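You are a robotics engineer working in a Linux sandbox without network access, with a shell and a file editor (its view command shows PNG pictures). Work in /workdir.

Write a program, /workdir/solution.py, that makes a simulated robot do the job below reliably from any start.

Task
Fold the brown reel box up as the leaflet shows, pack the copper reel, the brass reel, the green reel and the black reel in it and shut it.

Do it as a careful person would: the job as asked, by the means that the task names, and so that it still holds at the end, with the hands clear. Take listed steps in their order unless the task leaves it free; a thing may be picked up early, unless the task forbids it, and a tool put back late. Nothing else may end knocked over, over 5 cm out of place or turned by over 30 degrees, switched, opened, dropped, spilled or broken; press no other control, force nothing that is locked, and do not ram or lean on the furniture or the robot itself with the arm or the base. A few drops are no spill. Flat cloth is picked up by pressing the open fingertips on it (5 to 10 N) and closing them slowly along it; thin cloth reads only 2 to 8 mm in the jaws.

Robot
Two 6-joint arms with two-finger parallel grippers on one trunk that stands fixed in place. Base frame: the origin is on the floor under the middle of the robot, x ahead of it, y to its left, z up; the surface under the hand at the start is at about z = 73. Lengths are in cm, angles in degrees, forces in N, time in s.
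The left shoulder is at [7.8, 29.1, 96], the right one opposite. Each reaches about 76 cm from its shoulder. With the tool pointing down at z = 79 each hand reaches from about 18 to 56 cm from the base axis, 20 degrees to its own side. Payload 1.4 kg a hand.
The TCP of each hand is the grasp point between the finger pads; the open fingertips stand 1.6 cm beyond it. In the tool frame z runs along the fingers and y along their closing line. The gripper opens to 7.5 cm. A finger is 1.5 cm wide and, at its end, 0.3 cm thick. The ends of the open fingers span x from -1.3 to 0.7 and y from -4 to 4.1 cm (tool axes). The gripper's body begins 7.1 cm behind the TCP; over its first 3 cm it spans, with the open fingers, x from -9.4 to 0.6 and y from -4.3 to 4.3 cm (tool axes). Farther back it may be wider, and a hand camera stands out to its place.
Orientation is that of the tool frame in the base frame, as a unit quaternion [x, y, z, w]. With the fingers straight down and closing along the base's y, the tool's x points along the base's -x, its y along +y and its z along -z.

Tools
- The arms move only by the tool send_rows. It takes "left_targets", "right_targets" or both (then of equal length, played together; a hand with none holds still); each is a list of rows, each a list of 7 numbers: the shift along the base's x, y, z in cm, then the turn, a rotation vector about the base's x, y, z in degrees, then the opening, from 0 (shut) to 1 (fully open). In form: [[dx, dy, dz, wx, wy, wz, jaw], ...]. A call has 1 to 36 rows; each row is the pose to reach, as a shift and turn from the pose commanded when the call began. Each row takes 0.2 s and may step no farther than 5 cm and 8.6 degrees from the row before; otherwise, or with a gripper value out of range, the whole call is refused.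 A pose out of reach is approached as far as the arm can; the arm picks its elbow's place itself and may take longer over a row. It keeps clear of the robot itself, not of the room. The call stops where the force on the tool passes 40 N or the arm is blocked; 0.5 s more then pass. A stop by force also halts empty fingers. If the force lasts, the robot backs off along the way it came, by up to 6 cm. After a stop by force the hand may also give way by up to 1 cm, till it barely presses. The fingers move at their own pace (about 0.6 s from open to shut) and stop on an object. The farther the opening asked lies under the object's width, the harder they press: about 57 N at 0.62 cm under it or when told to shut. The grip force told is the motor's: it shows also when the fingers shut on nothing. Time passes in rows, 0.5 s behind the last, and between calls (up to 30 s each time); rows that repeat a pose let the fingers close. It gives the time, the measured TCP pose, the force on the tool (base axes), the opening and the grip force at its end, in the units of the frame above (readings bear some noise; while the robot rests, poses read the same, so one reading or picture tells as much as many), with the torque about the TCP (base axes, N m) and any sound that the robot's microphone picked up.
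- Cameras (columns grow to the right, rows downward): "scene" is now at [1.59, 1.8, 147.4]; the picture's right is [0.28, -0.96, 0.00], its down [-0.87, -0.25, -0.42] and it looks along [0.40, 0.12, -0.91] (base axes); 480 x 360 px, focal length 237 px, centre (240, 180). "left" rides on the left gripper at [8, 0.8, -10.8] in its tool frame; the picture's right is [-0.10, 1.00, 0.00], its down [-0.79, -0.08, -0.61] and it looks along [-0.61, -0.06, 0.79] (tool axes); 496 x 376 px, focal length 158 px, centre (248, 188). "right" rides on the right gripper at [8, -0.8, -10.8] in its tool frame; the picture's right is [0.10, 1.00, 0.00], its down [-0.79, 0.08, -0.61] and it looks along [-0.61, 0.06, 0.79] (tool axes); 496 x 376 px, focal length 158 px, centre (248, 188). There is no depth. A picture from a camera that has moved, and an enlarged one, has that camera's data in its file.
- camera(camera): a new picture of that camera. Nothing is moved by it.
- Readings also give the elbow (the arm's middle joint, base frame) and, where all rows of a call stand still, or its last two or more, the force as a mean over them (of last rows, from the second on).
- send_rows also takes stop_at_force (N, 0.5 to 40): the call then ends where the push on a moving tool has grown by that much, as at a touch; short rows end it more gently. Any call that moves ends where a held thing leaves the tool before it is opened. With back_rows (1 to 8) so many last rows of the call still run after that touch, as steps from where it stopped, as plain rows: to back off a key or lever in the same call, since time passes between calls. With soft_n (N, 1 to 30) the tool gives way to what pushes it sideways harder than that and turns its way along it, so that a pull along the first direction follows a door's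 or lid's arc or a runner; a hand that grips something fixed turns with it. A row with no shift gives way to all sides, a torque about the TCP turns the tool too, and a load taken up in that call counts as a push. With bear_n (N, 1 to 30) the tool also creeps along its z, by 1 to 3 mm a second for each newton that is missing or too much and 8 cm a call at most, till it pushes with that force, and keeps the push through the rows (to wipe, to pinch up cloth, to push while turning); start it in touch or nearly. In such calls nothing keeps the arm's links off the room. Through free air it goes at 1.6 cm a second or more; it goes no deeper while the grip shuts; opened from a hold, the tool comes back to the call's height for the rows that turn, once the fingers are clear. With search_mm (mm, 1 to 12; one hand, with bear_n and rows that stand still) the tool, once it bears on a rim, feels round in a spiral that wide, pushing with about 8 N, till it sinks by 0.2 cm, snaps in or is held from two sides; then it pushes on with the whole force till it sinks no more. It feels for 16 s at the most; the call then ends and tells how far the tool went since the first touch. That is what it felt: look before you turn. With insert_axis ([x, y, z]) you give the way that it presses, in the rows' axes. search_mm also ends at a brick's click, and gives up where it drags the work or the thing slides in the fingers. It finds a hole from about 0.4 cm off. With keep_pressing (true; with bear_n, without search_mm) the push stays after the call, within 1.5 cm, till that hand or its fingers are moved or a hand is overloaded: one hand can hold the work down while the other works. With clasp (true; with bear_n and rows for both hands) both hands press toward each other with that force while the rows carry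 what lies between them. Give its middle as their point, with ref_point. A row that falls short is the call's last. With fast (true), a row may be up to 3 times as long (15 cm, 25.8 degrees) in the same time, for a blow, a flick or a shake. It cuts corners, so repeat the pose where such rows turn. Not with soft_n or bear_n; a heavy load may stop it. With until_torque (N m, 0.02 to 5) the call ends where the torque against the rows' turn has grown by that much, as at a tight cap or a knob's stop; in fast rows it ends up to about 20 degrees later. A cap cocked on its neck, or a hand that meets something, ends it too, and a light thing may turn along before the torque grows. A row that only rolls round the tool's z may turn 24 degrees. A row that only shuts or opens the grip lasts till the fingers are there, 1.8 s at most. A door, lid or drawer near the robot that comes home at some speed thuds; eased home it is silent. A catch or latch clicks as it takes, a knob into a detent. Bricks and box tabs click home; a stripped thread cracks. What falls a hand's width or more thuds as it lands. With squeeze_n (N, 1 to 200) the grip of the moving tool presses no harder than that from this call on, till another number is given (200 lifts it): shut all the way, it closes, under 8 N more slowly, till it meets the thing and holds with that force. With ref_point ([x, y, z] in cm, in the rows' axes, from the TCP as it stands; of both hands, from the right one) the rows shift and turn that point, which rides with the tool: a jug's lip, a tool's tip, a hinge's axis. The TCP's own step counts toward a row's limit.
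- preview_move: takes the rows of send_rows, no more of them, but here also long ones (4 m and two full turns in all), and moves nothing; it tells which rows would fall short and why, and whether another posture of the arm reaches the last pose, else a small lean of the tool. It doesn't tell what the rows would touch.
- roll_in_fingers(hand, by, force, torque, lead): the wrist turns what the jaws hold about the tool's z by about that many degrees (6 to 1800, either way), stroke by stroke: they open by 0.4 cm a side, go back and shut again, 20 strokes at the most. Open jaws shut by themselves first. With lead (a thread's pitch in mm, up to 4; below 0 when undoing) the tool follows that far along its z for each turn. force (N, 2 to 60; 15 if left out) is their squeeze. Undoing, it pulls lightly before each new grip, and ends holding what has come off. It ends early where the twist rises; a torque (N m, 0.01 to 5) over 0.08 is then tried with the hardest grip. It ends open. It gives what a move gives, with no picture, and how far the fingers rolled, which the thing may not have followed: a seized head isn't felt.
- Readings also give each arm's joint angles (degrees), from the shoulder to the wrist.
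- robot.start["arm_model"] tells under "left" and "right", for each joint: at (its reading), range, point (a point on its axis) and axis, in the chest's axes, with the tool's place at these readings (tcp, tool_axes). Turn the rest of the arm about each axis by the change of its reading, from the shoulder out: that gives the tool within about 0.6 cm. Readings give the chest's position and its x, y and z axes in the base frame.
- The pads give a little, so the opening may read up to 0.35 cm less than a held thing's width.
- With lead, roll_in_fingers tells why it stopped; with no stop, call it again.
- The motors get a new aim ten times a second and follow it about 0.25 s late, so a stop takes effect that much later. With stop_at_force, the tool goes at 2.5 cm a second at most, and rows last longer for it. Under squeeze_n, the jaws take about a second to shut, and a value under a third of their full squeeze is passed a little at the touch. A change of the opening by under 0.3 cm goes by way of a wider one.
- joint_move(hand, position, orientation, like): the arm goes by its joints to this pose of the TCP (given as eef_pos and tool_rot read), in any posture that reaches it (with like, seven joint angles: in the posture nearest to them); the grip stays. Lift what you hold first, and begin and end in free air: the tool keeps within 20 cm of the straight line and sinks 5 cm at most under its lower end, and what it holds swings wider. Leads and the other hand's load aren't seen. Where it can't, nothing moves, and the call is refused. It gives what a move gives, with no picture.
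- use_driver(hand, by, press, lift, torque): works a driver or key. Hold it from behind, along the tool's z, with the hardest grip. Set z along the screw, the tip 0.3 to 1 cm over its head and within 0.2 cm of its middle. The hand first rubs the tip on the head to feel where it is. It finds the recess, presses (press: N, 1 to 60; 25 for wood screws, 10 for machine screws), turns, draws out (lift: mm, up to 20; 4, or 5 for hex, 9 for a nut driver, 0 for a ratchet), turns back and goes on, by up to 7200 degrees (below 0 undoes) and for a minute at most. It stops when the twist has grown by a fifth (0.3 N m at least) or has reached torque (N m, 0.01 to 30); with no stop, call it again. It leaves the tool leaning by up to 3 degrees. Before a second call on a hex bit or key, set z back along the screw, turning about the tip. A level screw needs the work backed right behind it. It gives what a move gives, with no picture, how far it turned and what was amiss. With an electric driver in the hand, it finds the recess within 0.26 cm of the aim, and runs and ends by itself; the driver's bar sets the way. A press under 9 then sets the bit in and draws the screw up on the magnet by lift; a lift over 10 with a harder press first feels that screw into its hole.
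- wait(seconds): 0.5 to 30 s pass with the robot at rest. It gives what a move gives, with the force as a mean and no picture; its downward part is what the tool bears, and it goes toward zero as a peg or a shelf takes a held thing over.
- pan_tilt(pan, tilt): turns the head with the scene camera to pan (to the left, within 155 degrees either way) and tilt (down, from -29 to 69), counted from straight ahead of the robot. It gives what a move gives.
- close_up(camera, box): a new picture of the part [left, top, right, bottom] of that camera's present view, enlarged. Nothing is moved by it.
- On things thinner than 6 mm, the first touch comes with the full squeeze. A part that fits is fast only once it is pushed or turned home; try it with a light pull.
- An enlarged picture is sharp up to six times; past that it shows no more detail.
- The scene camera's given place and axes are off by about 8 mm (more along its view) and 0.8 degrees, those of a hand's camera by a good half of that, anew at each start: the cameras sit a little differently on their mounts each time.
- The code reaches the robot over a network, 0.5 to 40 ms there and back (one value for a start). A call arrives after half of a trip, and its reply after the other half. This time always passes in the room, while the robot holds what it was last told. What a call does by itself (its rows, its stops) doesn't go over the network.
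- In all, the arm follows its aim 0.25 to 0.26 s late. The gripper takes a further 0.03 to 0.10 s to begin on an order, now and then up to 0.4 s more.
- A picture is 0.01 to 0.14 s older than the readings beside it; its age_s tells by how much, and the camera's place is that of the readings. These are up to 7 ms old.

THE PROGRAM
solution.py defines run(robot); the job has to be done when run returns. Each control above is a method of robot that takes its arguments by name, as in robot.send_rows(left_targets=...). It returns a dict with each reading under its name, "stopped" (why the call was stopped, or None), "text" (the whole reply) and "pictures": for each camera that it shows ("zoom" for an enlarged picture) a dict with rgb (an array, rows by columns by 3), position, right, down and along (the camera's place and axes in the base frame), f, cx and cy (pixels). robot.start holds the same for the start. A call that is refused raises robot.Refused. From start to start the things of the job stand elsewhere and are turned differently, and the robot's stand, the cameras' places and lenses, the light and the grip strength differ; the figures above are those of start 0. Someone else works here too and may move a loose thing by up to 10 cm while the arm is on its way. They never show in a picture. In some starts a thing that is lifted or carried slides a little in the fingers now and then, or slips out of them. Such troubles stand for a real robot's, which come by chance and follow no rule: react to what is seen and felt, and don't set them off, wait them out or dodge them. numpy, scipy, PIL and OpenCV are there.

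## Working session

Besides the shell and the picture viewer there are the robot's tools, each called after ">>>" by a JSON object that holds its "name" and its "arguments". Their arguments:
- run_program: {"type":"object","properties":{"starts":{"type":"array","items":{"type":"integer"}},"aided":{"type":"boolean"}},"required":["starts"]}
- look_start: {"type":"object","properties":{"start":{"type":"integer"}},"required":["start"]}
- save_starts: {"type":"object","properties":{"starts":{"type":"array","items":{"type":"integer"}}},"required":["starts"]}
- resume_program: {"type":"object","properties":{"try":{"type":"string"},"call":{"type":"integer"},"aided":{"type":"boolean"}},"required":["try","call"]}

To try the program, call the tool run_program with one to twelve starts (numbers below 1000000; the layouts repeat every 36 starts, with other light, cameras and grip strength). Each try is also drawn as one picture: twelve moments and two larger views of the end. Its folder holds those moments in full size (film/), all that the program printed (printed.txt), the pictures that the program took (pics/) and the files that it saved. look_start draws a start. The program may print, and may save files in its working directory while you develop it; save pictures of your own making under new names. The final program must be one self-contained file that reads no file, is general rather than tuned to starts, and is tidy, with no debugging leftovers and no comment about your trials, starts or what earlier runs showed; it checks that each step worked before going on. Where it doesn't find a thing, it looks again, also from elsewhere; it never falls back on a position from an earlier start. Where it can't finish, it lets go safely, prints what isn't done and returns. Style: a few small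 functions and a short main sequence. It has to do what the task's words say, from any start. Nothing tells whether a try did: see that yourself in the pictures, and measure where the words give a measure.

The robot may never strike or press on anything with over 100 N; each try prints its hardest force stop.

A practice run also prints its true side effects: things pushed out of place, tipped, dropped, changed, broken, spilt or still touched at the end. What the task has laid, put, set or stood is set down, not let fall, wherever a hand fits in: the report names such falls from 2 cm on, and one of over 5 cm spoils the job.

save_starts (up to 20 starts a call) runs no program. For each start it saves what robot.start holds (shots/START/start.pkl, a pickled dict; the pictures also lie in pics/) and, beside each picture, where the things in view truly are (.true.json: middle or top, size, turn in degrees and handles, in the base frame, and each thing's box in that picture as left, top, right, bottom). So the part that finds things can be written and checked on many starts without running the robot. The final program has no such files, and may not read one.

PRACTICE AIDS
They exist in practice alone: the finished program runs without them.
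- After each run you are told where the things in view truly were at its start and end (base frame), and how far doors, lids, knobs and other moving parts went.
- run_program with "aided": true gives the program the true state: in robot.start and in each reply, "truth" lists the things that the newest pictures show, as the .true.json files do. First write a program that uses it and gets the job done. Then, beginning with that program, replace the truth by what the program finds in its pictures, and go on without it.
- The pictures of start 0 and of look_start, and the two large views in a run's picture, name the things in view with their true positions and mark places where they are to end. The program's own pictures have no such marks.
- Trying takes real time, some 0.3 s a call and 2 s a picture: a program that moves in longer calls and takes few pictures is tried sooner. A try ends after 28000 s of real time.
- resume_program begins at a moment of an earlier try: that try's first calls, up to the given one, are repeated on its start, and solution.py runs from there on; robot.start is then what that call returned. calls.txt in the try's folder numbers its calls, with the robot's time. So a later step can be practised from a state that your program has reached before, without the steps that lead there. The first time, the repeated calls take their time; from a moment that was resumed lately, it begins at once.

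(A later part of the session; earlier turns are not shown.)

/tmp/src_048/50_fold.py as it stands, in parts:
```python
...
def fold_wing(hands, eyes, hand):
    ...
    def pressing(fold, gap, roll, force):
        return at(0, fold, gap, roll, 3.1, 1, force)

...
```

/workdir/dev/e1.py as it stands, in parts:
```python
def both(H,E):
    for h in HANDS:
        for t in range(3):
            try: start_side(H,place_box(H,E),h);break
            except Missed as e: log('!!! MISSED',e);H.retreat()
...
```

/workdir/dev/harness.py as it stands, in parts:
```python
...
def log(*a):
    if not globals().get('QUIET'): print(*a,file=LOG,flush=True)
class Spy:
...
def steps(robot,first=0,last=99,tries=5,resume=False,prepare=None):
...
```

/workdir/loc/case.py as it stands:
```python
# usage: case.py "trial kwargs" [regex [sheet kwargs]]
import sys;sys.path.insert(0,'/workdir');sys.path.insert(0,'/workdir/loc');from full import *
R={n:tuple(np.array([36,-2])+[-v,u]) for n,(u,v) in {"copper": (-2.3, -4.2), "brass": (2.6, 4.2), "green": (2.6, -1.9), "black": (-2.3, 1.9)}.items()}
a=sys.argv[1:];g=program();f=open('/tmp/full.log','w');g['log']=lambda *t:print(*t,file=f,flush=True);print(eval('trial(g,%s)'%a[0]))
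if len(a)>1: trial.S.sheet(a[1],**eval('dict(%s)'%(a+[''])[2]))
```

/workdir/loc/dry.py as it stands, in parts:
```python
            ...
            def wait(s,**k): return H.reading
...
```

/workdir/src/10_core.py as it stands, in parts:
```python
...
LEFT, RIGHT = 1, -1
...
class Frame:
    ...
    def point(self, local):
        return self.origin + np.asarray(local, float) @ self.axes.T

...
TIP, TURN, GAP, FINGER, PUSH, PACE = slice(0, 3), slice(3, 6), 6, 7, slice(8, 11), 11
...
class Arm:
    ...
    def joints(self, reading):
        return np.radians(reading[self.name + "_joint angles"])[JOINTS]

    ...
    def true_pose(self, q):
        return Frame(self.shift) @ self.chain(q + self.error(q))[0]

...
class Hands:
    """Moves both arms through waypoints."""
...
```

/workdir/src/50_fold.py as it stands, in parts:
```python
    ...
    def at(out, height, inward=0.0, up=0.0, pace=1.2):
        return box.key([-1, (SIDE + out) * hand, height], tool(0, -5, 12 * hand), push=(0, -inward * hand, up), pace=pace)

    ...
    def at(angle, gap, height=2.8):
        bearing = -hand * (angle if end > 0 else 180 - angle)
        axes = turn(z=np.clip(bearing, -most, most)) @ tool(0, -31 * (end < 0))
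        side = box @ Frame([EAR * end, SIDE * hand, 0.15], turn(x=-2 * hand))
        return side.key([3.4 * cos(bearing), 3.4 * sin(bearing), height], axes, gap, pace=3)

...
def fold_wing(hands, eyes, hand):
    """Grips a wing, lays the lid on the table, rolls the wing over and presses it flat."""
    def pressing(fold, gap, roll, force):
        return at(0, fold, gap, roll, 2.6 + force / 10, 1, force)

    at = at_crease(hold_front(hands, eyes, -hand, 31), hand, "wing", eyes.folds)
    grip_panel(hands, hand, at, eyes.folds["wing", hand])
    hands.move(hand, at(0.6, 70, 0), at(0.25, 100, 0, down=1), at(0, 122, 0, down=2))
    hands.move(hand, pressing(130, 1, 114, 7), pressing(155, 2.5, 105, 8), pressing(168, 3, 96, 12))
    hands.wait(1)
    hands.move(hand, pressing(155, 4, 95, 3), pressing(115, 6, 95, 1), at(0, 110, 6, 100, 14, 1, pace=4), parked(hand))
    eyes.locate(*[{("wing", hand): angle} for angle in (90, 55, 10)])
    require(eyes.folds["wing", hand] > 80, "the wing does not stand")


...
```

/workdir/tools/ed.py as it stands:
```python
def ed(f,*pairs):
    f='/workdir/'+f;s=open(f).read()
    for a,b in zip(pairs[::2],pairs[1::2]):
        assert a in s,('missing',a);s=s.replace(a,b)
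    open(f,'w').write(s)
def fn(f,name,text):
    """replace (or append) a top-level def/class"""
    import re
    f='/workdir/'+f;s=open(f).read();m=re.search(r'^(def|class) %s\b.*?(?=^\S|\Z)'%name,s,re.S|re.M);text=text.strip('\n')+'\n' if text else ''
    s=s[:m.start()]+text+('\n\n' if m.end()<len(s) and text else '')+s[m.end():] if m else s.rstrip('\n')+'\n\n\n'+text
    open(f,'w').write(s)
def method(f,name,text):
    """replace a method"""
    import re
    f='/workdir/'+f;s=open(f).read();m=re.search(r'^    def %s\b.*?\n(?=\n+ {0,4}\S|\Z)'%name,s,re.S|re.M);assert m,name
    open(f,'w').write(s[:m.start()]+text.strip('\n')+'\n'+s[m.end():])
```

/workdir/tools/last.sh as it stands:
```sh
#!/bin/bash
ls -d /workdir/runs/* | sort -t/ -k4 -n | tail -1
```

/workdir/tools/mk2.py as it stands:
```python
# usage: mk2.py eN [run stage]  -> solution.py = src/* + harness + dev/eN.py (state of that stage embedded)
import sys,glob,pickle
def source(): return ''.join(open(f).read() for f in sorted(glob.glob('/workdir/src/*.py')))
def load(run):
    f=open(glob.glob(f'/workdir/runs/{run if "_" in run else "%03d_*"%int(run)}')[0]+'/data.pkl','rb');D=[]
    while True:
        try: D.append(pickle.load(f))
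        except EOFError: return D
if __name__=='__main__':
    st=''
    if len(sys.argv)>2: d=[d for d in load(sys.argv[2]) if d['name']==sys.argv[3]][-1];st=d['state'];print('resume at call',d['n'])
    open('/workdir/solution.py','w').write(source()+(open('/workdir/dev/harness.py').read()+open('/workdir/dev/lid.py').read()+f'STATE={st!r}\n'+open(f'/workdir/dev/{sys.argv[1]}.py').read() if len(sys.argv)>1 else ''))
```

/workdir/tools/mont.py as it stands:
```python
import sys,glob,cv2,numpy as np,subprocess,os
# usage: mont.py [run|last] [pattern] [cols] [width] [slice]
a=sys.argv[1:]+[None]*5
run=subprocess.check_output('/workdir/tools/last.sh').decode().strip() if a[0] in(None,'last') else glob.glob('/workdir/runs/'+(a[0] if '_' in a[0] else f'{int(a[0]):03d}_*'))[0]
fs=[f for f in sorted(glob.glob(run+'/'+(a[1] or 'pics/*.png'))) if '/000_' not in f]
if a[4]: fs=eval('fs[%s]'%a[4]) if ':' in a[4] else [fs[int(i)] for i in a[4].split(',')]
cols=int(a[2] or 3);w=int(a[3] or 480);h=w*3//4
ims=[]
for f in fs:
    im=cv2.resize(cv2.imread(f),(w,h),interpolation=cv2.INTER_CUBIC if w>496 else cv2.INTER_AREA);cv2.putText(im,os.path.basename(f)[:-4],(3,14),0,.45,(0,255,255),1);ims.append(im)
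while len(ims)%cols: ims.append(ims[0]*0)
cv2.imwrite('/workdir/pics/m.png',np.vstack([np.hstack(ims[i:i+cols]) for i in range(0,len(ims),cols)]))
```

>>> {"name": "resume_program", "arguments": {"try": "055_start38", "call": 135, "aided": true}}

```text
start 38: the program ran to its end; ended at 332 s after 38 calls; force stops 0; side effects: reel box front is still touched; reel box inner is still touched; picture: runs/060_start38/film.png
truly, at the start (base frame, cm): brown reel box middle [40.5, -13.8, 73.1], turned -62.0 degrees; copper reel middle [37.1, -37.6, 74.0], turned 97.0 degrees; brown reel box inside top [40.6, -13.7, 73.3], turned -62.0 degrees; brass reel middle [40.4, 14.5, 74.0], turned 12.0 degrees; green reel middle [48.2, -37.4, 74.0], turned -89.0 degrees; black reel middle [29.8, 12.8, 74.0], turned -148.0 degrees; brown reel box left side middle [35.0, -3.5, 73.1], turned to 0.0 degrees (shut 90.0, open 0.0); brown reel box left front ear middle [26.8, -7.8, 73.1], turned to -0.0 degrees (shut 90.0, open 0.0); brown reel box left back ear middle [43.1, 0.8, 73.1], turned to 0.0 degrees (shut 90.0, open 0.0); brown reel box inner wall middle [27.3, -20.9, 73.1], turned to -0.0 degrees (shut 90.0, open 0.0); brown reel box wall top middle [29.8, -19.5, 73.1], turned to -0.0 degrees (shut 90.0, open 0.0); brown reel box front wall middle [32.3, -18.2, 73.1], turned to -0.0 degrees (shut 90.0, open 0.0); brown reel box right front ear middle [37.8, -28.5, 73.1], turned to -0.0 degrees (shut 90.0, open 0.0); brown reel box left lid wing middle [51.6, 4.1, 73.1], turned to 0.0 degrees (shut 90.0, open 0.0); brown reel box back wall middle [48.6, -9.5, 73.1], turned to -0.0 degrees (shut 90.0, open 0.0); brown reel box right side middle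 [46.0, -24.2, 73.1], turned to 0.0 degrees (shut 90.0, open 0.0)
truly, at the end (base frame, cm): brown reel box middle [31.4, -2.9, 73.2], turned -87.0 degrees; copper reel middle [37.1, -37.6, 74.0], turned 97.0 degrees; brown reel box inside top [31.6, -2.9, 73.3], turned -87.0 degrees; brass reel middle [40.4, 14.5, 74.0], turned 12.0 degrees; green reel middle [48.2, -37.4, 74.0], turned -89.0 degrees; black reel middle [63.7, 13.2, 74.0], turned -100.0 degrees; brown reel box front wall middle [24.7, -3.3, 75.7], turned to 89.6 degrees (shut 90.0, open 0.0); brown reel box inner wall middle [25.4, -3.2, 75.9], turned to 100.2 degrees (shut 90.0, open 0.0); brown reel box wall top middle [25.0, -3.2, 78.3], turned to 80.3 degrees (shut 90.0, open 0.0); brown reel box left side middle [30.9, 6.3, 75.7], turned to 89.4 degrees (shut 90.0, open 0.0); brown reel box left back ear middle [37.4, 3.7, 75.7], turned to 88.6 degrees (shut 90.0, open 0.0); brown reel box right side middle [31.9, -12.1, 75.7], turned to 88.8 degrees (shut 90.0, open 0.0); brown reel box back wall middle [40.5, -2.4, 73.8], turned to 14.0 degrees (shut 90.0, open 0.0); brown reel box right back ear middle [38.1, -8.9, 75.8], turned to 87.6 degrees (shut 90.0, open 0.0); brown reel box left lid wing middle [48.3, 6.8, 77.8], turned to 85.5 degrees (shut 90.0, open 0.0); brown reel box lid middle [49.0, -2.0, 75.9], turned to -0.5 degrees (shut 90.0, open 0.0)
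truly, parts that move: brown reel box left side turns from 90 (shut) to 0 (open) degrees: 0 at the start, 0 to 89.5 on the way, 89.4 at the end; brown reel box left front ear turns from 90 (shut) to 0 (open) degrees: -0 at the start, -0 to -0 on the way, -0 at the end; brown reel box left back ear turns from 90 (shut) to 0 (open) degrees: 0 at the start, 0 to 90 on the way, 88.6 at the end; brown reel box inner wall turns from 90 (shut) to 0 (open) degrees: -0 at the start, -0 to 100.2 on the way, 100.2 at the end; brown reel box wall top turns from 90 (shut) to 0 (open) degrees: -0 at the start, -0 to 81.6 on the way, 80.3 at the end; brown reel box front wall turns from 90 (shut) to 0 (open) degrees: -0 at the start, -0 to 90.3 on the way, 89.6 at the end; brown reel box right front ear turns from 90 (shut) to 0 (open) degrees: -0 at the start, -0 to -0 on the way, -0 at the end; brown reel box left lid wing turns from 90 (shut) to 0 (open) degrees: 0 at the start, 0 to 158.8 on the way, 85.5 at the end
True []
```

```bash
cd /workdir; grep -A4 " w(w)" runs/060*/log.txt | tail -12 | cut -c1-150;  python3 tools/mont.py 60 'pics/*.png' 3 520 -4:-1
```

```text
--
#151 w(w) t=302 
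[[ 4.91  4.72  7.67]
 [17.87  5.23  0.59]] [1.2, 2.8, 10.6] [0.2, 0.02, 0.0]
[[ -5.89 -16.66   8.32]
 [ -6.73  -3.52   1.6 ]] [-1.4, -1.5, 3.8] [0.12, 0.13, -0.22]
--
#168 w(w) t=329 
[[-5.54 16.36  8.08]
 [-6.57  3.3   1.23]] [1.2, -1.0, -0.3] [-0.17, 0.02, 0.14]
[[ 5.15 -4.54  7.84]
 [18.19 -5.1   0.91]] [0.9, -2.1, 12.6] [-0.19, 0.04, 0.01]
```

View /workdir/pics/m.png

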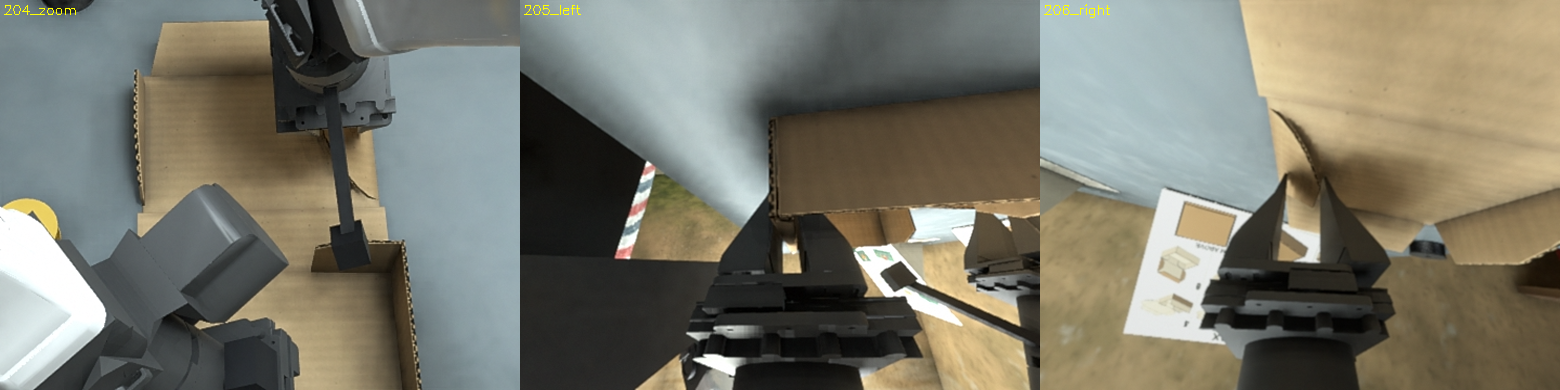

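```bash
cd /workdir; PYTHONPATH=tools python3 - <<'E'
from ed import *
f='src/50_fold.py'
ed(f,'return at(0, fold, gap, roll, 2.6 + force / 10, 1, force)','return at(0, fold, gap, roll, 3.1, 1, force)',
'pressing(130, 1, 114, 7), pressing(155, 2.5, 105, 8), pressing(168, 3, 96, 12))','''pressing(130, 1, 114, 7), pressing(155, 2.5, 105, 8), pressing(160, 4, 96, 8), pressing(160, 4, 66, 8),
               *[pressing(160, 1.6, 66, 8)] * 2, pressing(168, 1.6, 92, 12))''','rolls the wing over and presses it flat.','rolls the wing over and presses it flat, with one fingertip and then with both.')
E
(TRIES=1 timeout 280 python3 loc/full.py 0:8 7 10); python3 loc/full.py 3 7 10;  grep -E "fold_wing" /tmp/full.log | cut -c1-150; cat > dev/e3.py <<'E'
def run(robot): print(steps(robot,7,10,tries=1,resume=True),steps.misses)
E
python3 tools/mk2.py e3 055_start38 7
```

```text
0:okt66 | 1:okt66 | 2:okt66 | 3:okt66 | 4:okt66 | 5:okt66 | 6:okt66 | 7:okt66 | 3:okt66 5.705830097198486
#20 fold_wing t=33 box(30.7,0.7,0.1;1/0) BW=4 LID=-6 LW=124 |l e-0.0,-0.0,0.4 F12 w0.37/57 LW:l_tipp=58 LW:l_tipn=57
#21 fold_wing t=37 box(30.6,0.4,0.1;-1/0) BW=0 LID=-0 LW=180 |l e-0.2,-0.7,-0.1 F16 w1.61 LW:l_tipp=23 LW:l_tipn=21 LID:l_tipn=9 LID:l_tipp=7
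#22 fold_wing(w) t=38 LID:l_tipn=9 LW:l_tipp=4
#23 fold_wing t=42 BW=19 LW=102 |l F6 w7.50 LW:l_tipp=5 LID:l_tipn=6
   see fold_wing [1.   1.   0.82] err -0.0,0.1,-0.2 BW=19/19 FL=49/50 LW=97/102
#32 fold_wing t=58 BW=1 RW=122 |r F12 w0.37/57 FW:l_tipn=57 IW:l_tipp=57 RW:r_tipp=57 RW:r_tipn=58
#33 fold_wing t=62 BW=0 LID=-0 RW=180 |r F16 w1.58 FW:l_tipn=58 IW:l_tipp=57 RW:r_tipp=21 RW:r_tipn=23 LID:r_tipp=9 LID:r_tipn=6
#34 fold_wing(w) t=63 FW:l_tipn=58 IW:l_tipp=56 LID:r_tipp=9 RW:r_tipp=3
#35 fold_wing t=66 box(31.0,0.9,0.0;1/0) BW=18 RW=102 |r F6 w7.50 FW:l_tipn=58 IW:l_tipp=57 LID:r_tipp=7 RW:r_tipp=3 RW:r_tipn=6
   see fold_wing [1.   1.   0.81] err -0.1,-0.1,0.2 BW=19/18 FL=50/50 RW=96/102
resume at call 135
```

>>> {"name": "resume_program", "arguments": {"try": "055_start38", "call": 135, "aided": true}}

```text
start 38: the program ran to its end; ended at 344 s after 36 calls; force stops 1, the hardest at 40 N; side effects: none; picture: runs/061_start38/film.png
truly, at the start (base frame, cm): brown reel box middle [40.5, -13.8, 73.1], turned -62.0 degrees; copper reel middle [37.1, -37.6, 74.0], turned 97.0 degrees; brown reel box inside top [40.6, -13.7, 73.3], turned -62.0 degrees; brass reel middle [40.4, 14.5, 74.0], turned 12.0 degrees; green reel middle [48.2, -37.4, 74.0], turned -89.0 degrees; black reel middle [29.8, 12.8, 74.0], turned -148.0 degrees; brown reel box left side middle [35.0, -3.5, 73.1], turned to 0.0 degrees (shut 90.0, open 0.0); brown reel box left front ear middle [26.8, -7.8, 73.1], turned to -0.0 degrees (shut 90.0, open 0.0); brown reel box left back ear middle [43.1, 0.8, 73.1], turned to 0.0 degrees (shut 90.0, open 0.0); brown reel box inner wall middle [27.3, -20.9, 73.1], turned to -0.0 degrees (shut 90.0, open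 0.0); brown reel box wall top middle [29.8, -19.5, 73.1], turned to -0.0 degrees (shut 90.0, open 0.0); brown reel box front wall middle [32.3, -18.2, 73.1], turned to -0.0 degrees (shut 90.0, open 0.0); brown reel box right front ear middle [37.8, -28.5, 73.1], turned to -0.0 degrees (shut 90.0, open 0.0); brown reel box left lid wing middle [51.6, 4.1, 73.1], turned to 0.0 degrees (shut 90.0, open 0.0); brown reel box back wall middle [48.6, -9.5, 73.1], turned to -0.0 degrees (shut 90.0, open 0.0); brown reel box right side middle [46.0, -24.2, 73.1], turned to 0.0 degrees (shut 90.0, open 0.0)
truly, at the end (base frame, cm): brown reel box middle [31.3, -2.7, 73.1], turned -86.0 degrees; copper reel middle [37.1, -37.6, 74.0], turned 97.0 degrees; brown reel box inside top [31.5, -2.7, 73.3], turned -86.0 degrees; brass reel middle [40.4, 14.5, 74.0], turned 12.0 degrees; green reel middle [48.2, -37.4, 74.0], turned -89.0 degrees; black reel middle [63.7, 13.2, 74.0], turned -100.0 degrees; brown reel box right side middle [32.0, -11.9, 75.7], turned to 88.8 degrees (shut 90.0, open 0.0); brown reel box right back ear middle [38.2, -8.6, 75.8], turned to 87.7 degrees (shut 90.0, open 0.0); brown reel box left side middle [30.6, 6.4, 75.7], turned to 89.4 degrees (shut 90.0, open 0.0); brown reel box wall top middle [25.0, -3.2, 78.3], turned to 79.1 degrees (shut 90.0, open 0.0); brown reel box inner wall middle [25.3, -3.2, 75.9], turned to 100.0 degrees (shut 90.0, open 0.0); brown reel box front wall middle [24.6, -3.2, 75.7], turned to 89.5 degrees (shut 90.0, open 0.0); brown reel box right lid wing middle [49.6, -10.9, 77.2], turned to 63.3 degrees (shut 90.0, open 0.0); brown reel box left back ear middle [37.2, 4.1, 75.7], turned to 88.7 degrees (shut 90.0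, open 0.0); slide block middle [48.0, -48.5, 73.8], turned 0.0 degrees; brown reel box left lid wing middle [48.2, 7.1, 77.4], turned to 97.5 degrees (shut 90.0, open 0.0)
truly, parts that move: brown reel box left side turns from 90 (shut) to 0 (open) degrees: 0 at the start, 0 to 89.5 on the way, 89.4 at the end; brown reel box left front ear turns from 90 (shut) to 0 (open) degrees: -0 at the start, -0 to -0 on the way, -0 at the end; brown reel box left back ear turns from 90 (shut) to 0 (open) degrees: 0 at the start, 0 to 90.1 on the way, 88.7 at the end; brown reel box inner wall turns from 90 (shut) to 0 (open) degrees: -0 at the start, -0 to 100.4 on the way, 100 at the end; brown reel box wall top turns from 90 (shut) to 0 (open) degrees: -0 at the start, -0 to 81.6 on the way, 79.1 at the end; brown reel box front wall turns from 90 (shut) to 0 (open) degrees: -0 at the start, -0 to 90.3 on the way, 89.5 at the end; brown reel box right front ear turns from 90 (shut) to 0 (open) degrees: -0 at the start, -0 to -0 on the way, -0 at the end; brown reel box left lid wing turns from 90 (shut) to 0 (open) degrees: 0 at the start, 0 to 172 on the way, 97.5 at the end
False ['9:stopped in row 13 (right han']
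```

```bash
cd /workdir; cat runs/061*/log.txt | cut -c1-150 | grep -E "fold_wing|MISS" | grep "W="
```

```text
#149 fold_wing t=299 BW=3 LID=-6 LW=122 |l F6 w0.21/59 
#150 fold_wing t=303 box(31.7,-3.5,0.1;-3/0) BW=-0 LID=0 LW=172 |l e-0.6,0.1,0.1 F14 w1.61 
#152 fold_wing t=308 BW=14 |l F2 w7.51 
   see fold_wing [0.98 0.98 0.79] err 0.2,0.2,-0.1 BW=13/14 FL=56/51 LW=90/172
#162 fold_wing t=327 IW=100 BW=4 LID=-8 RW=124 |r e-0.1,0.6,0.8 F6 w0.20/59 
#163 fold_wing t=330 box(31.2,-3.0,0.1;3/0) LID=-0 RW=65 |r e-0.0,-2.0,0.0 F1 w2.70 >>stopped in row 13 (right hand): the force on the tool passed its
```

```bash
cd /workdir; PYTHONPATH=tools python3 - <<'E'
from ed import *
f='src/50_fold.py'
ed(f,'''pressing(130, 1, 114, 7), pressing(155, 2.5, 105, 8), pressing(160, 4, 96, 8), pressing(160, 4, 66, 8),
               *[pressing(160, 1.6, 66, 8)] * 2, pressing(168, 1.6, 92, 12))''','pressing(130, 1, 114, 3), pressing(145, 2, 108, 3), pressing(158, 2.5, 103, 5), pressing(168, 3, 96, 12))',', with one fingertip and then with both.','; the lid gives way sideways meanwhile.',
'return at(0, fold, gap, roll, 3.1, 1, force)','return at(0, fold, gap, roll, 3.1, 1, force) - np.pad([0, 0.9 * hand], (0, 10))')
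E
(TRIES=1 timeout 280 python3 loc/full.py 0:8 7 10); for s in 3 4; do python3 loc/full.py $s 7 10;  grep -E "#.*fold_wing.*W=1[3-8]" /tmp/full.log | cut -c1-150; done
python3 tools/mk2.py e3 055_start38 7
```

```text
0:okt62 | 1:okt62 | 2:okt62 | 3:okt62 | 4:okt62 | 5:okt62 | 6:okt62 | 7:okt62 | 3:okt62 5.762985467910767
#21 fold_wing t=35 box(30.6,0.4,0.1;-1/0) BW=0 LID=-0 LW=171 |l e0.0,0.6,0.3 F12 w2.97 LW:l_tipp=23 LW:l_tipn=21 LID:l_tipn=7
#33 fold_wing t=58 LID=-0 RW=170 |r e0.1,-1.1,0.1 F13 w2.98 FW:l_tipn=58 IW:l_tipp=57 RW:r_tipp=21 RW:r_tipn=23 LID:r_tipp=7
4:okt62 5.72505259513855
#21 fold_wing t=35 box(30.4,-0.8,0.1;-2/0) BW=0 LID=-0 LW=172 |l e-0.0,0.8,-0.0 F14 w2.97 LW:l_tipp=23 LW:l_tipn=21 LID:l_tipn=7
#23 fold_wing t=40 box(30.5,-0.5,0.1;-1/0) BW=18 LW=96 |l F8 w7.50 LID:l_tipn=8 LW:l_tipp=5
#33 fold_wing t=58 BW=-0 LID=-0 RW=170 |r e0.2,-1.0,0.5 F13 w2.97 FW:l_tipn=58 IW:l_tipp=57 RW:r_tipp=21 RW:r_tipn=23 LID:r_tipp=9
#35 fold_wing t=62 box(30.9,-0.3,0.0;1/0) BW=18 RW=95 |r F6 w7.50 FW:l_tipn=58 IW:l_tipp=57 LID:r_tipp=7 RW:r_tipn=5
resume at call 135
```

>>> {"name": "resume_program", "arguments": {"try": "055_start38", "call": 135, "aided": true}}

```text
start 38: the program ran to its end; ended at 331 s after 31 calls; force stops 0; side effects: reel box front is still touched; reel box inner is still touched; picture: runs/062_start38/film.png
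truly, at the start (base frame, cm): brown reel box middle [40.5, -13.8, 73.1], turned -62.0 degrees; copper reel middle [37.1, -37.6, 74.0], turned 97.0 degrees; brown reel box inside top [40.6, -13.7, 73.3], turned -62.0 degrees; brass reel middle [40.4, 14.5, 74.0], turned 12.0 degrees; green reel middle [48.2, -37.4, 74.0], turned -89.0 degrees; black reel middle [29.8, 12.8, 74.0], turned -148.0 degrees; brown reel box left side middle [35.0, -3.5, 73.1], turned to 0.0 degrees (shut 90.0, open 0.0); brown reel box left front ear middle [26.8, -7.8, 73.1], turned to -0.0 degrees (shut 90.0, open 0.0); brown reel box left back ear middle [43.1, 0.8, 73.1], turned to 0.0 degrees (shut 90.0, open 0.0); brown reel box inner wall middle [27.3, -20.9, 73.1], turned to -0.0 degrees (shut 90.0, open 0.0); brown reel box wall top middle [29.8, -19.5, 73.1], turned to -0.0 degrees (shut 90.0, open 0.0); brown reel box front wall middle [32.3, -18.2, 73.1], turned to -0.0 degrees (shut 90.0, open 0.0); brown reel box right front ear middle [37.8, -28.5, 73.1], turned to -0.0 degrees (shut 90.0, open 0.0); brown reel box left lid wing middle [51.6, 4.1, 73.1], turned to 0.0 degrees (shut 90.0, open 0.0); brown reel box back wall middle [48.6, -9.5, 73.1], turned to -0.0 degrees (shut 90.0, open 0.0); brown reel box right side middle [46.0, -24.2, 73.1], turned to 0.0 degrees (shut 90.0, open 0.0)
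truly, at the end (base frame, cm): brown reel box middle [31.4, -2.8, 73.2], turned -87.0 degrees; copper reel middle [37.1, -37.6, 74.0], turned 97.0 degrees; brown reel box inside top [31.6, -2.8, 73.3], turned -87.0 degrees; brass reel middle [40.4, 14.5, 74.0], turned 12.0 degrees; green reel middle [48.2, -37.4, 74.0], turned -89.0 degrees; black reel middle [63.7, 13.2, 74.0], turned -100.0 degrees; brown reel box front wall middle [24.8, -3.1, 75.7], turned to 89.6 degrees (shut 90.0, open 0.0); brown reel box inner wall middle [25.4, -3.1, 75.9], turned to 100.3 degrees (shut 90.0, open 0.0); brown reel box wall top middle [25.1, -3.1, 78.3], turned to 80.2 degrees (shut 90.0, open 0.0); brown reel box left side middle [31.0, 6.4, 75.7], turned to 89.4 degrees (shut 90.0, open 0.0); brown reel box left back ear middle [37.5, 3.9, 75.8], turned to 88.6 degrees (shut 90.0, open 0.0); brown reel box right side middle [31.9, -12.0, 75.7], turned to 88.8 degrees (shut 90.0, open 0.0); brown reel box back wall middle [40.6, -2.3, 73.8], turned to 13.7 degrees (shut 90.0, open 0.0); brown reel box right back ear middle [38.2, -8.8, 75.8], turned to 87.6 degrees (shut 90.0, open 0.0); brown reel box left lid wing middle [48.4, 6.9, 77.8], turned to 87.9 degrees (shut 90.0, open 0.0); brown reel box lid middle [49.0, -1.9, 75.9], turned to -0.1 degrees (shut 90.0, open 0.0)
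truly, parts that move: brown reel box left side turns from 90 (shut) to 0 (open) degrees: 0 at the start, 0 to 89.5 on the way, 89.4 at the end; brown reel box left front ear turns from 90 (shut) to 0 (open) degrees: -0 at the start, -0 to -0 on the way, -0 at the end; brown reel box left back ear turns from 90 (shut) to 0 (open) degrees: 0 at the start, 0 to 90.1 on the way, 88.6 at the end; brown reel box inner wall turns from 90 (shut) to 0 (open) degrees: -0 at the start, -0 to 100.3 on the way, 100.3 at the end; brown reel box wall top turns from 90 (shut) to 0 (open) degrees: -0 at the start, -0 to 81.6 on the way, 80.2 at the end; brown reel box front wall turns from 90 (shut) to 0 (open) degrees: -0 at the start, -0 to 90.3 on the way, 89.6 at the end; brown reel box right front ear turns from 90 (shut) to 0 (open) degrees: -0 at the start, -0 to -0 on the way, -0 at the end; brown reel box left lid wing turns from 90 (shut) to 0 (open) degrees: 0 at the start, 0 to 162.4 on the way, 87.9 at the end
True []
```

```bash
cd /workdir; cat runs/062*/log.txt | cut -c1-150 | grep -E "fold_wing|MISS" | grep "W="
```

```text
#149 fold_wing t=298 BW=3 LID=-6 LW=123 |l F7 w0.23/59 
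#150 fold_wing t=300 BW=-1 LID=1 LW=162 |l e-0.5,1.4,0.2 F14 w3.00 
#152 fold_wing t=305 box(32.0,-3.5,0.1;-3/1) BW=14 |l F2 w7.47 
   see fold_wing [0.98 0.98 0.8 ] err 0.2,0.1,-0.1 BW=15/14 FL=56/51 LW=88/162
#162 fold_wing t=325 BW=4 LID=-8 RW=124 |r e0.0,0.7,0.8 F6 w0.22/59 
#163 fold_wing t=326 BW=-0 LID=0 RW=152 |r e-0.2,-1.6,0.4 F14 w2.97 
#165 fold_wing t=331 box(31.4,-2.8,0.1;3/0) BW=14 |r F1 w7.33 
   see fold_wing [0.98 0.98 0.81] err 0.2,0.1,-0.4 BW=14/14 FL=58/51 RW=84/152
```

```bash
cd /workdir; sed -n '/== 9/,$p' runs/059*/log.txt | cut -c1-130 | grep -E "box|see|grip_panel|wing.(8|10|12) " | tail -22
```

```text
   see hold_front [0.93] err 0.2,0.1,-0.6 BW=12/13 FL=57/51
#178 hold_front.2 t=332 box(31.3,-3.2,0.1;1/0) |l F1 w0.85/59 
   see hold_front [0.95] err 0.2,0.1,-0.1 BW=12/13 FL=56/51
#180 grip_panel.2 t=334 |r F2 w7.16 
#181 grip_panel.4 t=335 |r F1 w6.79 
#182 grip_panel.6 t=336 |r F2 w6.40 
#183 grip_panel.8 t=337 |r F2 w5.95 
#184 grip_panel.10 t=338 |r F2 w5.51 
#185 grip_panel.12 t=339 |r F2 w2.55 
#186 grip_panel.14 t=340 BW=11 LID=-2 RW=45 |r F3 w0.20/59 
#190 fold_wing.8 t=344 BW=2 RW=94 |r F3 w0.21/59 
#191 fold_wing.10 t=345 RW=107 |r F3 w0.21/59 
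#192 fold_wing.12 t=346 BW=5 LID=-7 RW=123 |r e-0.0,0.5,0.5 F5 w0.21/59 
#196 fold_wing.8 t=351 RW=155 |r e-0.2,-1.2,0.3 F12 w3.03 
#199 fold_wing.4 t=354 box(31.3,-3.0,0.1;3/0) BW=15 RW=100 |r F3 w6.02 
#201 fold_wing.8 t=357 |r F2 w6.40 
#202 fold_wing.10 t=358 |r F2 w6.81 
#203 fold_wing.12 t=358 |r F3 w7.21 
   see fold_wing [0.98 0.98 0.79] err 0.2,0.1,-0.6 BW=13/14 FL=58/51 RW=89/87
```

```bash
cd /workdir; PYTHONPATH=tools python3 - <<'E'
from ed import *
f='src/50_fold.py'
ed(f,'pressing(130, 1, 114, 3), pressing(145, 2, 108, 3), pressing(158, 2.5, 103, 5), pressing(168, 3, 96, 12))','pressing(130, 1, 114, 7), pressing(155, 2.5, 105, 8), pressing(168, 3, 96, 12))','; the lid gives way sideways meanwhile.','.',
' - np.pad([0, 0.9 * hand], (0, 10))','')
E
cat > dev/e3.py <<'E'
def run(robot): print(steps(robot,7,10,tries=1,resume=True),steps.misses)
_mv=Hands.move
def move(s,hand,*path,**o):
    on=hand==RIGHT and path[0][FINGER]!=0 and path[-1][PUSH][2]<-9;s.robot.split=int(on)
    if on: Spy.one=one
    _mv(s,hand,*path,**o);s.robot.split=0;Spy.one=_one
_one=Spy.one
def one(s,name,kw,tag,end):
    r=_one(s,name,kw,tag,end);A=s.hands.arms[RIGHT];_one(s,'camera',dict(camera='right'),'',0);P=A.true_pose(A.joints(r));t=s.T['brown reel box right lid wing']
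    log('tip',P.point([-.15,-r['right_gripper_width']/2,1.6])-t['pivot'],'F',r['right_force'],'roll %.0f'%(90+np.degrees(np.arctan2(-P.axes[1,2],-P.axes[2,2]))),t['pivot'],t['now'],r['right_joint angles'][3:]);return r
Hands.move=move
E
python3 tools/mk2.py e3 055_start38 7
```

```text
resume at call 135
```

>>> {"name": "resume_program", "arguments": {"try": "055_start38", "call": 135, "aided": true}}

```text
start 38: the program ran to its end; ended at 348 s after 50 calls; force stops 0; side effects: none; picture: runs/063_start38/film.png
truly, at the start (base frame, cm): brown reel box middle [40.5, -13.8, 73.1], turned -62.0 degrees; copper reel middle [37.1, -37.6, 74.0], turned 97.0 degrees; brown reel box inside top [40.6, -13.7, 73.3], turned -62.0 degrees; brass reel middle [40.4, 14.5, 74.0], turned 12.0 degrees; green reel middle [48.2, -37.4, 74.0], turned -89.0 degrees; black reel middle [29.8, 12.8, 74.0], turned -148.0 degrees; brown reel box left side middle [35.0, -3.5, 73.1], turned to 0.0 degrees (shut 90.0, open 0.0); brown reel box left front ear middle [26.8, -7.8, 73.1], turned to -0.0 degrees (shut 90.0, open 0.0); brown reel box left back ear middle [43.1, 0.8, 73.1], turned to 0.0 degrees (shut 90.0, open 0.0); brown reel box inner wall middle [27.3, -20.9, 73.1], turned to -0.0 degrees (shut 90.0, open 0.0); brown reel box wall top middle [29.8, -19.5, 73.1], turned to -0.0 degrees (shut 90.0, open 0.0); brown reel box front wall middle [32.3, -18.2, 73.1], turned to -0.0 degrees (shut 90.0, open 0.0); brown reel box right front ear middle [37.8, -28.5, 73.1], turned to -0.0 degrees (shut 90.0, open 0.0); brown reel box left lid wing middle [51.6, 4.1, 73.1], turned to 0.0 degrees (shut 90.0, open 0.0); brown reel box back wall middle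 [48.6, -9.5, 73.1], turned to -0.0 degrees (shut 90.0, open 0.0); brown reel box right side middle [46.0, -24.2, 73.1], turned to 0.0 degrees (shut 90.0, open 0.0)
truly, at the end (base frame, cm): brown reel box middle [31.3, -2.8, 73.1], turned -87.0 degrees; copper reel middle [37.1, -37.6, 74.0], turned 97.0 degrees; brown reel box inside top [31.5, -2.8, 73.3], turned -87.0 degrees; brass reel middle [40.4, 14.5, 74.0], turned 12.0 degrees; green reel middle [48.2, -37.4, 74.0], turned -89.0 degrees; black reel middle [63.7, 13.2, 74.0], turned -100.0 degrees; brown reel box right side middle [31.8, -12.0, 75.7], turned to 88.8 degrees (shut 90.0, open 0.0); brown reel box right back ear middle [38.1, -8.8, 75.8], turned to 87.6 degrees (shut 90.0, open 0.0); brown reel box left side middle [30.9, 6.4, 75.7], turned to 89.4 degrees (shut 90.0, open 0.0); brown reel box wall top middle [25.0, -3.1, 78.3], turned to 79.3 degrees (shut 90.0, open 0.0); brown reel box right lid wing middle [49.3, -11.3, 77.5], turned to 70.9 degrees (shut 90.0, open 0.0); brown reel box inner wall middle [25.4, -3.1, 75.9], turned to 99.7 degrees (shut 90.0, open 0.0); brown reel box front wall middle [24.7, -3.1, 75.7], turned to 89.5 degrees (shut 90.0, open 0.0); brown reel box left back ear middle [37.4, 3.8, 75.7], turned to 88.6 degrees (shut 90.0, open 0.0); slide block middle [48.0, -48.5, 73.8], turned 0.0 degrees; brown reel box left lid wing middle [48.4, 6.9, 77.6], turned to 85.9 degrees (shut 90.0, open 0.0)
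truly, parts that move: brown reel box left side turns from 90 (shut) to 0 (open) degrees: 0 at the start, 0 to 89.5 on the way, 89.4 at the end; brown reel box left front ear turns from 90 (shut) to 0 (open) degrees: -0 at the start, -0 to -0 on the way, -0 at the end; brown reel box left back ear turns from 90 (shut) to 0 (open) degrees: 0 at the start, 0 to 90 on the way, 88.6 at the end; brown reel box inner wall turns from 90 (shut) to 0 (open) degrees: -0 at the start, -0 to 100.3 on the way, 99.7 at the end; brown reel box wall top turns from 90 (shut) to 0 (open) degrees: -0 at the start, -0 to 81.6 on the way, 79.3 at the end; brown reel box front wall turns from 90 (shut) to 0 (open) degrees: -0 at the start, -0 to 90.3 on the way, 89.5 at the end; brown reel box right front ear turns from 90 (shut) to 0 (open) degrees: -0 at the start, -0 to -0 on the way, -0 at the end; brown reel box left lid wing turns from 90 (shut) to 0 (open) degrees: 0 at the start, 0 to 160 on the way, 85.9 at the end
False ['9:the wing does not stand']
```

```bash
cd /workdir; grep "^tip" runs/063*/log.txt; python3 - <<'E'
import glob,cv2,numpy as np
fs=sorted(glob.glob('runs/063*/pics/*_right.png'))[-8:]
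I=[cv2.resize(cv2.imread(f)[90:230,190:330],(380,380),interpolation=cv2.INTER_CUBIC) for f in fs]
I+=[I[0]*0]*(8-len(I));cv2.imwrite('pics/m.png',np.vstack([np.hstack(I[:4]),np.hstack(I[4:])]))
E
```

```text
tip [0.46 1.81 2.61] F [-0.3, -1.3, 2.4] roll 119 [49.6, -11.2, 73.1] 120.1 [74.8, 34.8, 131.0, 25.3]
tip [0.43 1.69 2.26] F [2.5, 0.0, 1.7] roll 117 [49.6, -11.2, 73.1] 119.3 [77.1, 32.3, 129.1, 25.3]
tip [0.39 1.9  2.15] F [2.5, -2.0, 3.9] roll 111 [49.7, -10.5, 73.1] 123.2 [79.3, 28.7, 124.9, 25.7]
tip [0.37 1.97 2.02] F [0.1, -3.8, 5.0] roll 108 [49.7, -10.5, 73.1] 127.1 [81.8, 25.6, 122.0, 26.3]
tip [0.28 1.73 1.56] F [1.7, -1.7, 7.9] roll 105 [49.7, -10.5, 73.1] 131.2 [84.5, 22.3, 119.2, 26.6]
tip [0.21 1.36 1.35] F [0.9, -2.0, 8.2] roll 101 [49.7, -10.4, 73.1] 119.5 [87.7, 19.0, 115.8, 26.8]
tip [0.15 1.08 1.05] F [1.0, -2.5, 13.6] roll 97 [49.7, -10.4, 73.1] 104.0 [91.5, 14.8, 112.0, 27.1]
```

View /workdir/pics/m.png

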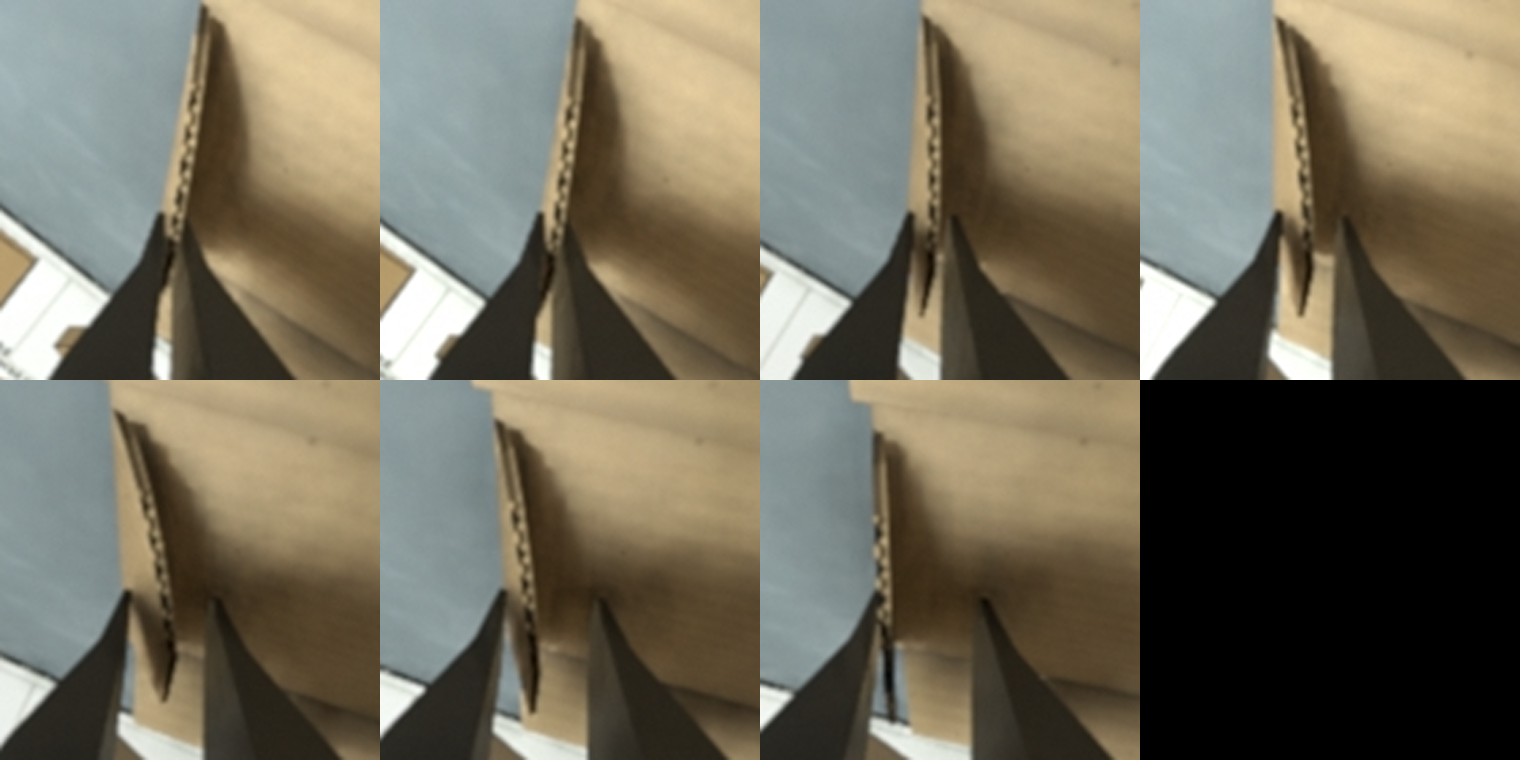

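```bash
cd /workdir
PYTHONPATH=tools python3 - <<'E'
from ed import *
f='src/50_fold.py'
ed(f,'presses it flat.','presses it flat; the lid gives way sideways meanwhile.',
'return at(0, fold, gap, roll, 3.1, 1, force)','return at(0, fold, gap, roll, 3.2, 1, force) - np.pad([0, hand], (0, 10))')
E
cat > dev/e3.py <<'E'
def run(robot): print(steps(robot,7,10,tries=1,resume=True),steps.misses)
E
for s in 3 4 5; do python3 loc/full.py $s 7 10;  grep -E "#.*fold_wing.*W=1[3-8]" /tmp/full.log | cut -c1-110; done
python3 tools/mk2.py e3 055_start38 7
```

```text
3:okt62 6.926997900009155
#21 fold_wing t=35 box(30.6,0.3,0.1;-1/0) BW=0 LID=-0 LW=174 |l F12 w2.96 LW:l_tipp=23 LW:l_tipn=21 FW:r_finp=
#33 fold_wing t=58 box(30.8,1.0,0.0;2/0) LID=-0 RW=170 |r e0.1,-1.0,0.1 F13 w2.97 FW:l_tipn=58 IW:l_tipp=57 RW
4:okt62 6.660224437713623
#21 fold_wing t=35 box(30.4,-0.9,0.1;-3/0) BW=0 LID=-0 LW=173 |l e-0.1,0.6,-0.1 F14 w2.97 LW:l_tipp=23 LW:l_ti
#33 fold_wing t=58 BW=0 LID=-0 RW=170 |r e0.1,-0.9,0.4 F13 w2.97 FW:l_tipn=59 IW:l_tipp=57 RW:r_tipp=21 RW:r_t
#35 fold_wing t=62 box(30.9,-0.3,0.0;1/0) BW=18 RW=95 |r F6 w7.50 FW:l_tipn=58 IW:l_tipp=57 LID:r_tipp=7 RW:r_
5:okt62 7.162837028503418
#21 fold_wing t=35 box(30.9,-1.3,0.0;-2/0) LID=-0 LW=175 |l F12 w2.96 LW:l_tipp=23 LW:l_tipn=21 LID:l_tipn=8
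#23 fold_wing t=40 box(30.9,-1.1,0.1;-0/0) BW=18 LW=98 |l F5 w7.50 LID:l_tipn=6 LW:l_tipp=4
#33 fold_wing t=58 box(30.8,-0.7,0.0;1/0) LID=-0 RW=176 |r e-0.4,0.4,-0.1 F12 w2.97 FW:l_tipn=58 IW:l_tipp=57 
#35 fold_wing t=62 BW=18 RW=99 |r F6 w7.50 FW:l_tipn=57 IW:l_tipp=57 LID:r_tipp=8 RW:r_tipn=3
resume at call 135
```

>>> {"name": "resume_program", "arguments": {"try": "055_start38", "call": 135, "aided": true}}

```text
start 38: the program ran to its end; ended at 332 s after 31 calls; force stops 0; side effects: reel box front is still touched; reel box inner is still touched; picture: runs/064_start38/film.png
truly, at the start (base frame, cm): brown reel box middle [40.5, -13.8, 73.1], turned -62.0 degrees; copper reel middle [37.1, -37.6, 74.0], turned 97.0 degrees; brown reel box inside top [40.6, -13.7, 73.3], turned -62.0 degrees; brass reel middle [40.4, 14.5, 74.0], turned 12.0 degrees; green reel middle [48.2, -37.4, 74.0], turned -89.0 degrees; black reel middle [29.8, 12.8, 74.0], turned -148.0 degrees; brown reel box left side middle [35.0, -3.5, 73.1], turned to 0.0 degrees (shut 90.0, open 0.0); brown reel box left front ear middle [26.8, -7.8, 73.1], turned to -0.0 degrees (shut 90.0, open 0.0); brown reel box left back ear middle [43.1, 0.8, 73.1], turned to 0.0 degrees (shut 90.0, open 0.0); brown reel box inner wall middle [27.3, -20.9, 73.1], turned to -0.0 degrees (shut 90.0, open 0.0); brown reel box wall top middle [29.8, -19.5, 73.1], turned to -0.0 degrees (shut 90.0, open 0.0); brown reel box front wall middle [32.3, -18.2, 73.1], turned to -0.0 degrees (shut 90.0, open 0.0); brown reel box right front ear middle [37.8, -28.5, 73.1], turned to -0.0 degrees (shut 90.0, open 0.0); brown reel box left lid wing middle [51.6, 4.1, 73.1], turned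 to 0.0 degrees (shut 90.0, open 0.0); brown reel box back wall middle [48.6, -9.5, 73.1], turned to -0.0 degrees (shut 90.0, open 0.0); brown reel box right side middle [46.0, -24.2, 73.1], turned to 0.0 degrees (shut 90.0, open 0.0)
truly, at the end (base frame, cm): brown reel box middle [31.4, -2.9, 73.2], turned -87.0 degrees; copper reel middle [37.1, -37.6, 74.0], turned 97.0 degrees; brown reel box inside top [31.6, -2.9, 73.3], turned -87.0 degrees; brass reel middle [40.4, 14.5, 74.0], turned 12.0 degrees; green reel middle [48.2, -37.4, 74.0], turned -89.0 degrees; black reel middle [63.7, 13.2, 74.0], turned -100.0 degrees; brown reel box front wall middle [24.8, -3.2, 75.7], turned to 89.7 degrees (shut 90.0, open 0.0); brown reel box inner wall middle [25.4, -3.2, 75.9], turned to 100.7 degrees (shut 90.0, open 0.0); brown reel box wall top middle [25.1, -3.2, 78.3], turned to 79.8 degrees (shut 90.0, open 0.0); brown reel box left side middle [30.9, 6.3, 75.7], turned to 89.4 degrees (shut 90.0, open 0.0); brown reel box left back ear middle [37.5, 3.8, 75.8], turned to 88.7 degrees (shut 90.0, open 0.0); brown reel box right side middle [31.9, -12.1, 75.7], turned to 88.8 degrees (shut 90.0, open 0.0); brown reel box back wall middle [40.6, -2.4, 73.8], turned to 13.9 degrees (shut 90.0, open 0.0); brown reel box right back ear middle [38.2, -8.9, 75.8], turned to 87.6 degrees (shut 90.0, open 0.0); brown reel box left lid wing middle [48.4, 6.8, 77.8], turned to 88.1 degrees (shut 90.0, open 0.0); brown reel box lid middle [49.0, -1.9, 75.9], turned to -0.2 degrees (shut 90.0, open 0.0)
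truly, parts that move: brown reel box left side turns from 90 (shut) to 0 (open) degrees: 0 at the start, 0 to 89.5 on the way, 89.4 at the end; brown reel box left front ear turns from 90 (shut) to 0 (open) degrees: -0 at the start, -0 to -0 on the way, -0 at the end; brown reel box left back ear turns from 90 (shut) to 0 (open) degrees: 0 at the start, 0 to 90.1 on the way, 88.7 at the end; brown reel box inner wall turns from 90 (shut) to 0 (open) degrees: -0 at the start, -0 to 100.7 on the way, 100.7 at the end; brown reel box wall top turns from 90 (shut) to 0 (open) degrees: -0 at the start, -0 to 81.6 on the way, 79.8 at the end; brown reel box front wall turns from 90 (shut) to 0 (open) degrees: -0 at the start, -0 to 90.3 on the way, 89.7 at the end; brown reel box right front ear turns from 90 (shut) to 0 (open) degrees: -0 at the start, -0 to -0 on the way, -0 at the end; brown reel box left lid wing turns from 90 (shut) to 0 (open) degrees: 0 at the start, 0 to 163.3 on the way, 88.1 at the end
True []
```

```bash
cd /workdir; cat runs/064*/log.txt | cut -c1-150 | grep -E "fold_wing|MISS" | grep "W="
```

```text
#149 fold_wing t=299 BW=2 LID=-6 LW=122 |l F3 w0.21/59 
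#150 fold_wing t=301 box(31.8,-3.6,0.1;-3/0) BW=-0 LID=0 LW=163 |l e-0.5,0.9,0.1 F12 w2.99 
#152 fold_wing t=306 BW=15 |l F3 w7.48 
   see fold_wing [0.98 0.98 0.81] err 0.2,0.2,-0.2 BW=15/15 FL=56/51 LW=88/163
#162 fold_wing t=325 BW=4 LID=-7 RW=123 |r e0.0,0.8,0.8 F7 w0.20/59 
#163 fold_wing t=327 box(31.3,-3.0,0.1;3/0) BW=-0 LID=0 RW=164 |r e-0.3,-0.8,0.3 F14 w2.94 
#165 fold_wing t=332 BW=14 |r F3 w7.31 
   see fold_wing [0.98 0.98 0.8 ] err 0.2,0.1,-0.2 BW=14/14 FL=58/50 RW=92/164
```

```bash
cd /workdir; PYTHONPATH=tools python3 - <<'E'
from ed import *
f='src/50_fold.py'
ed(f,'    hands.wait(1)\n','    hands.wait(2.5)\n','eyes.folds["wing", hand] > 80','eyes.folds["wing", hand] > 82')
E
for a in 45 70 80; do python3 loc/case.py "$a%36,8,9,more=dict(LW=$a),tries=1"; grep -E "grip_panel|fold_wing" /tmp/full.log | grep -o "LW=[0-9/]*" | tr '\n' ' '; done; python3 tools/mk2.py all; cp -r src /tmp/src_065
```

```text
9:okt23
LW=121 LW=171 LW=98 LW=98/98 34:okt22
LW=123 LW=169 LW=97 LW=93/97 8:okt22
LW=123 LW=169 LW=97 LW=96/97 
```

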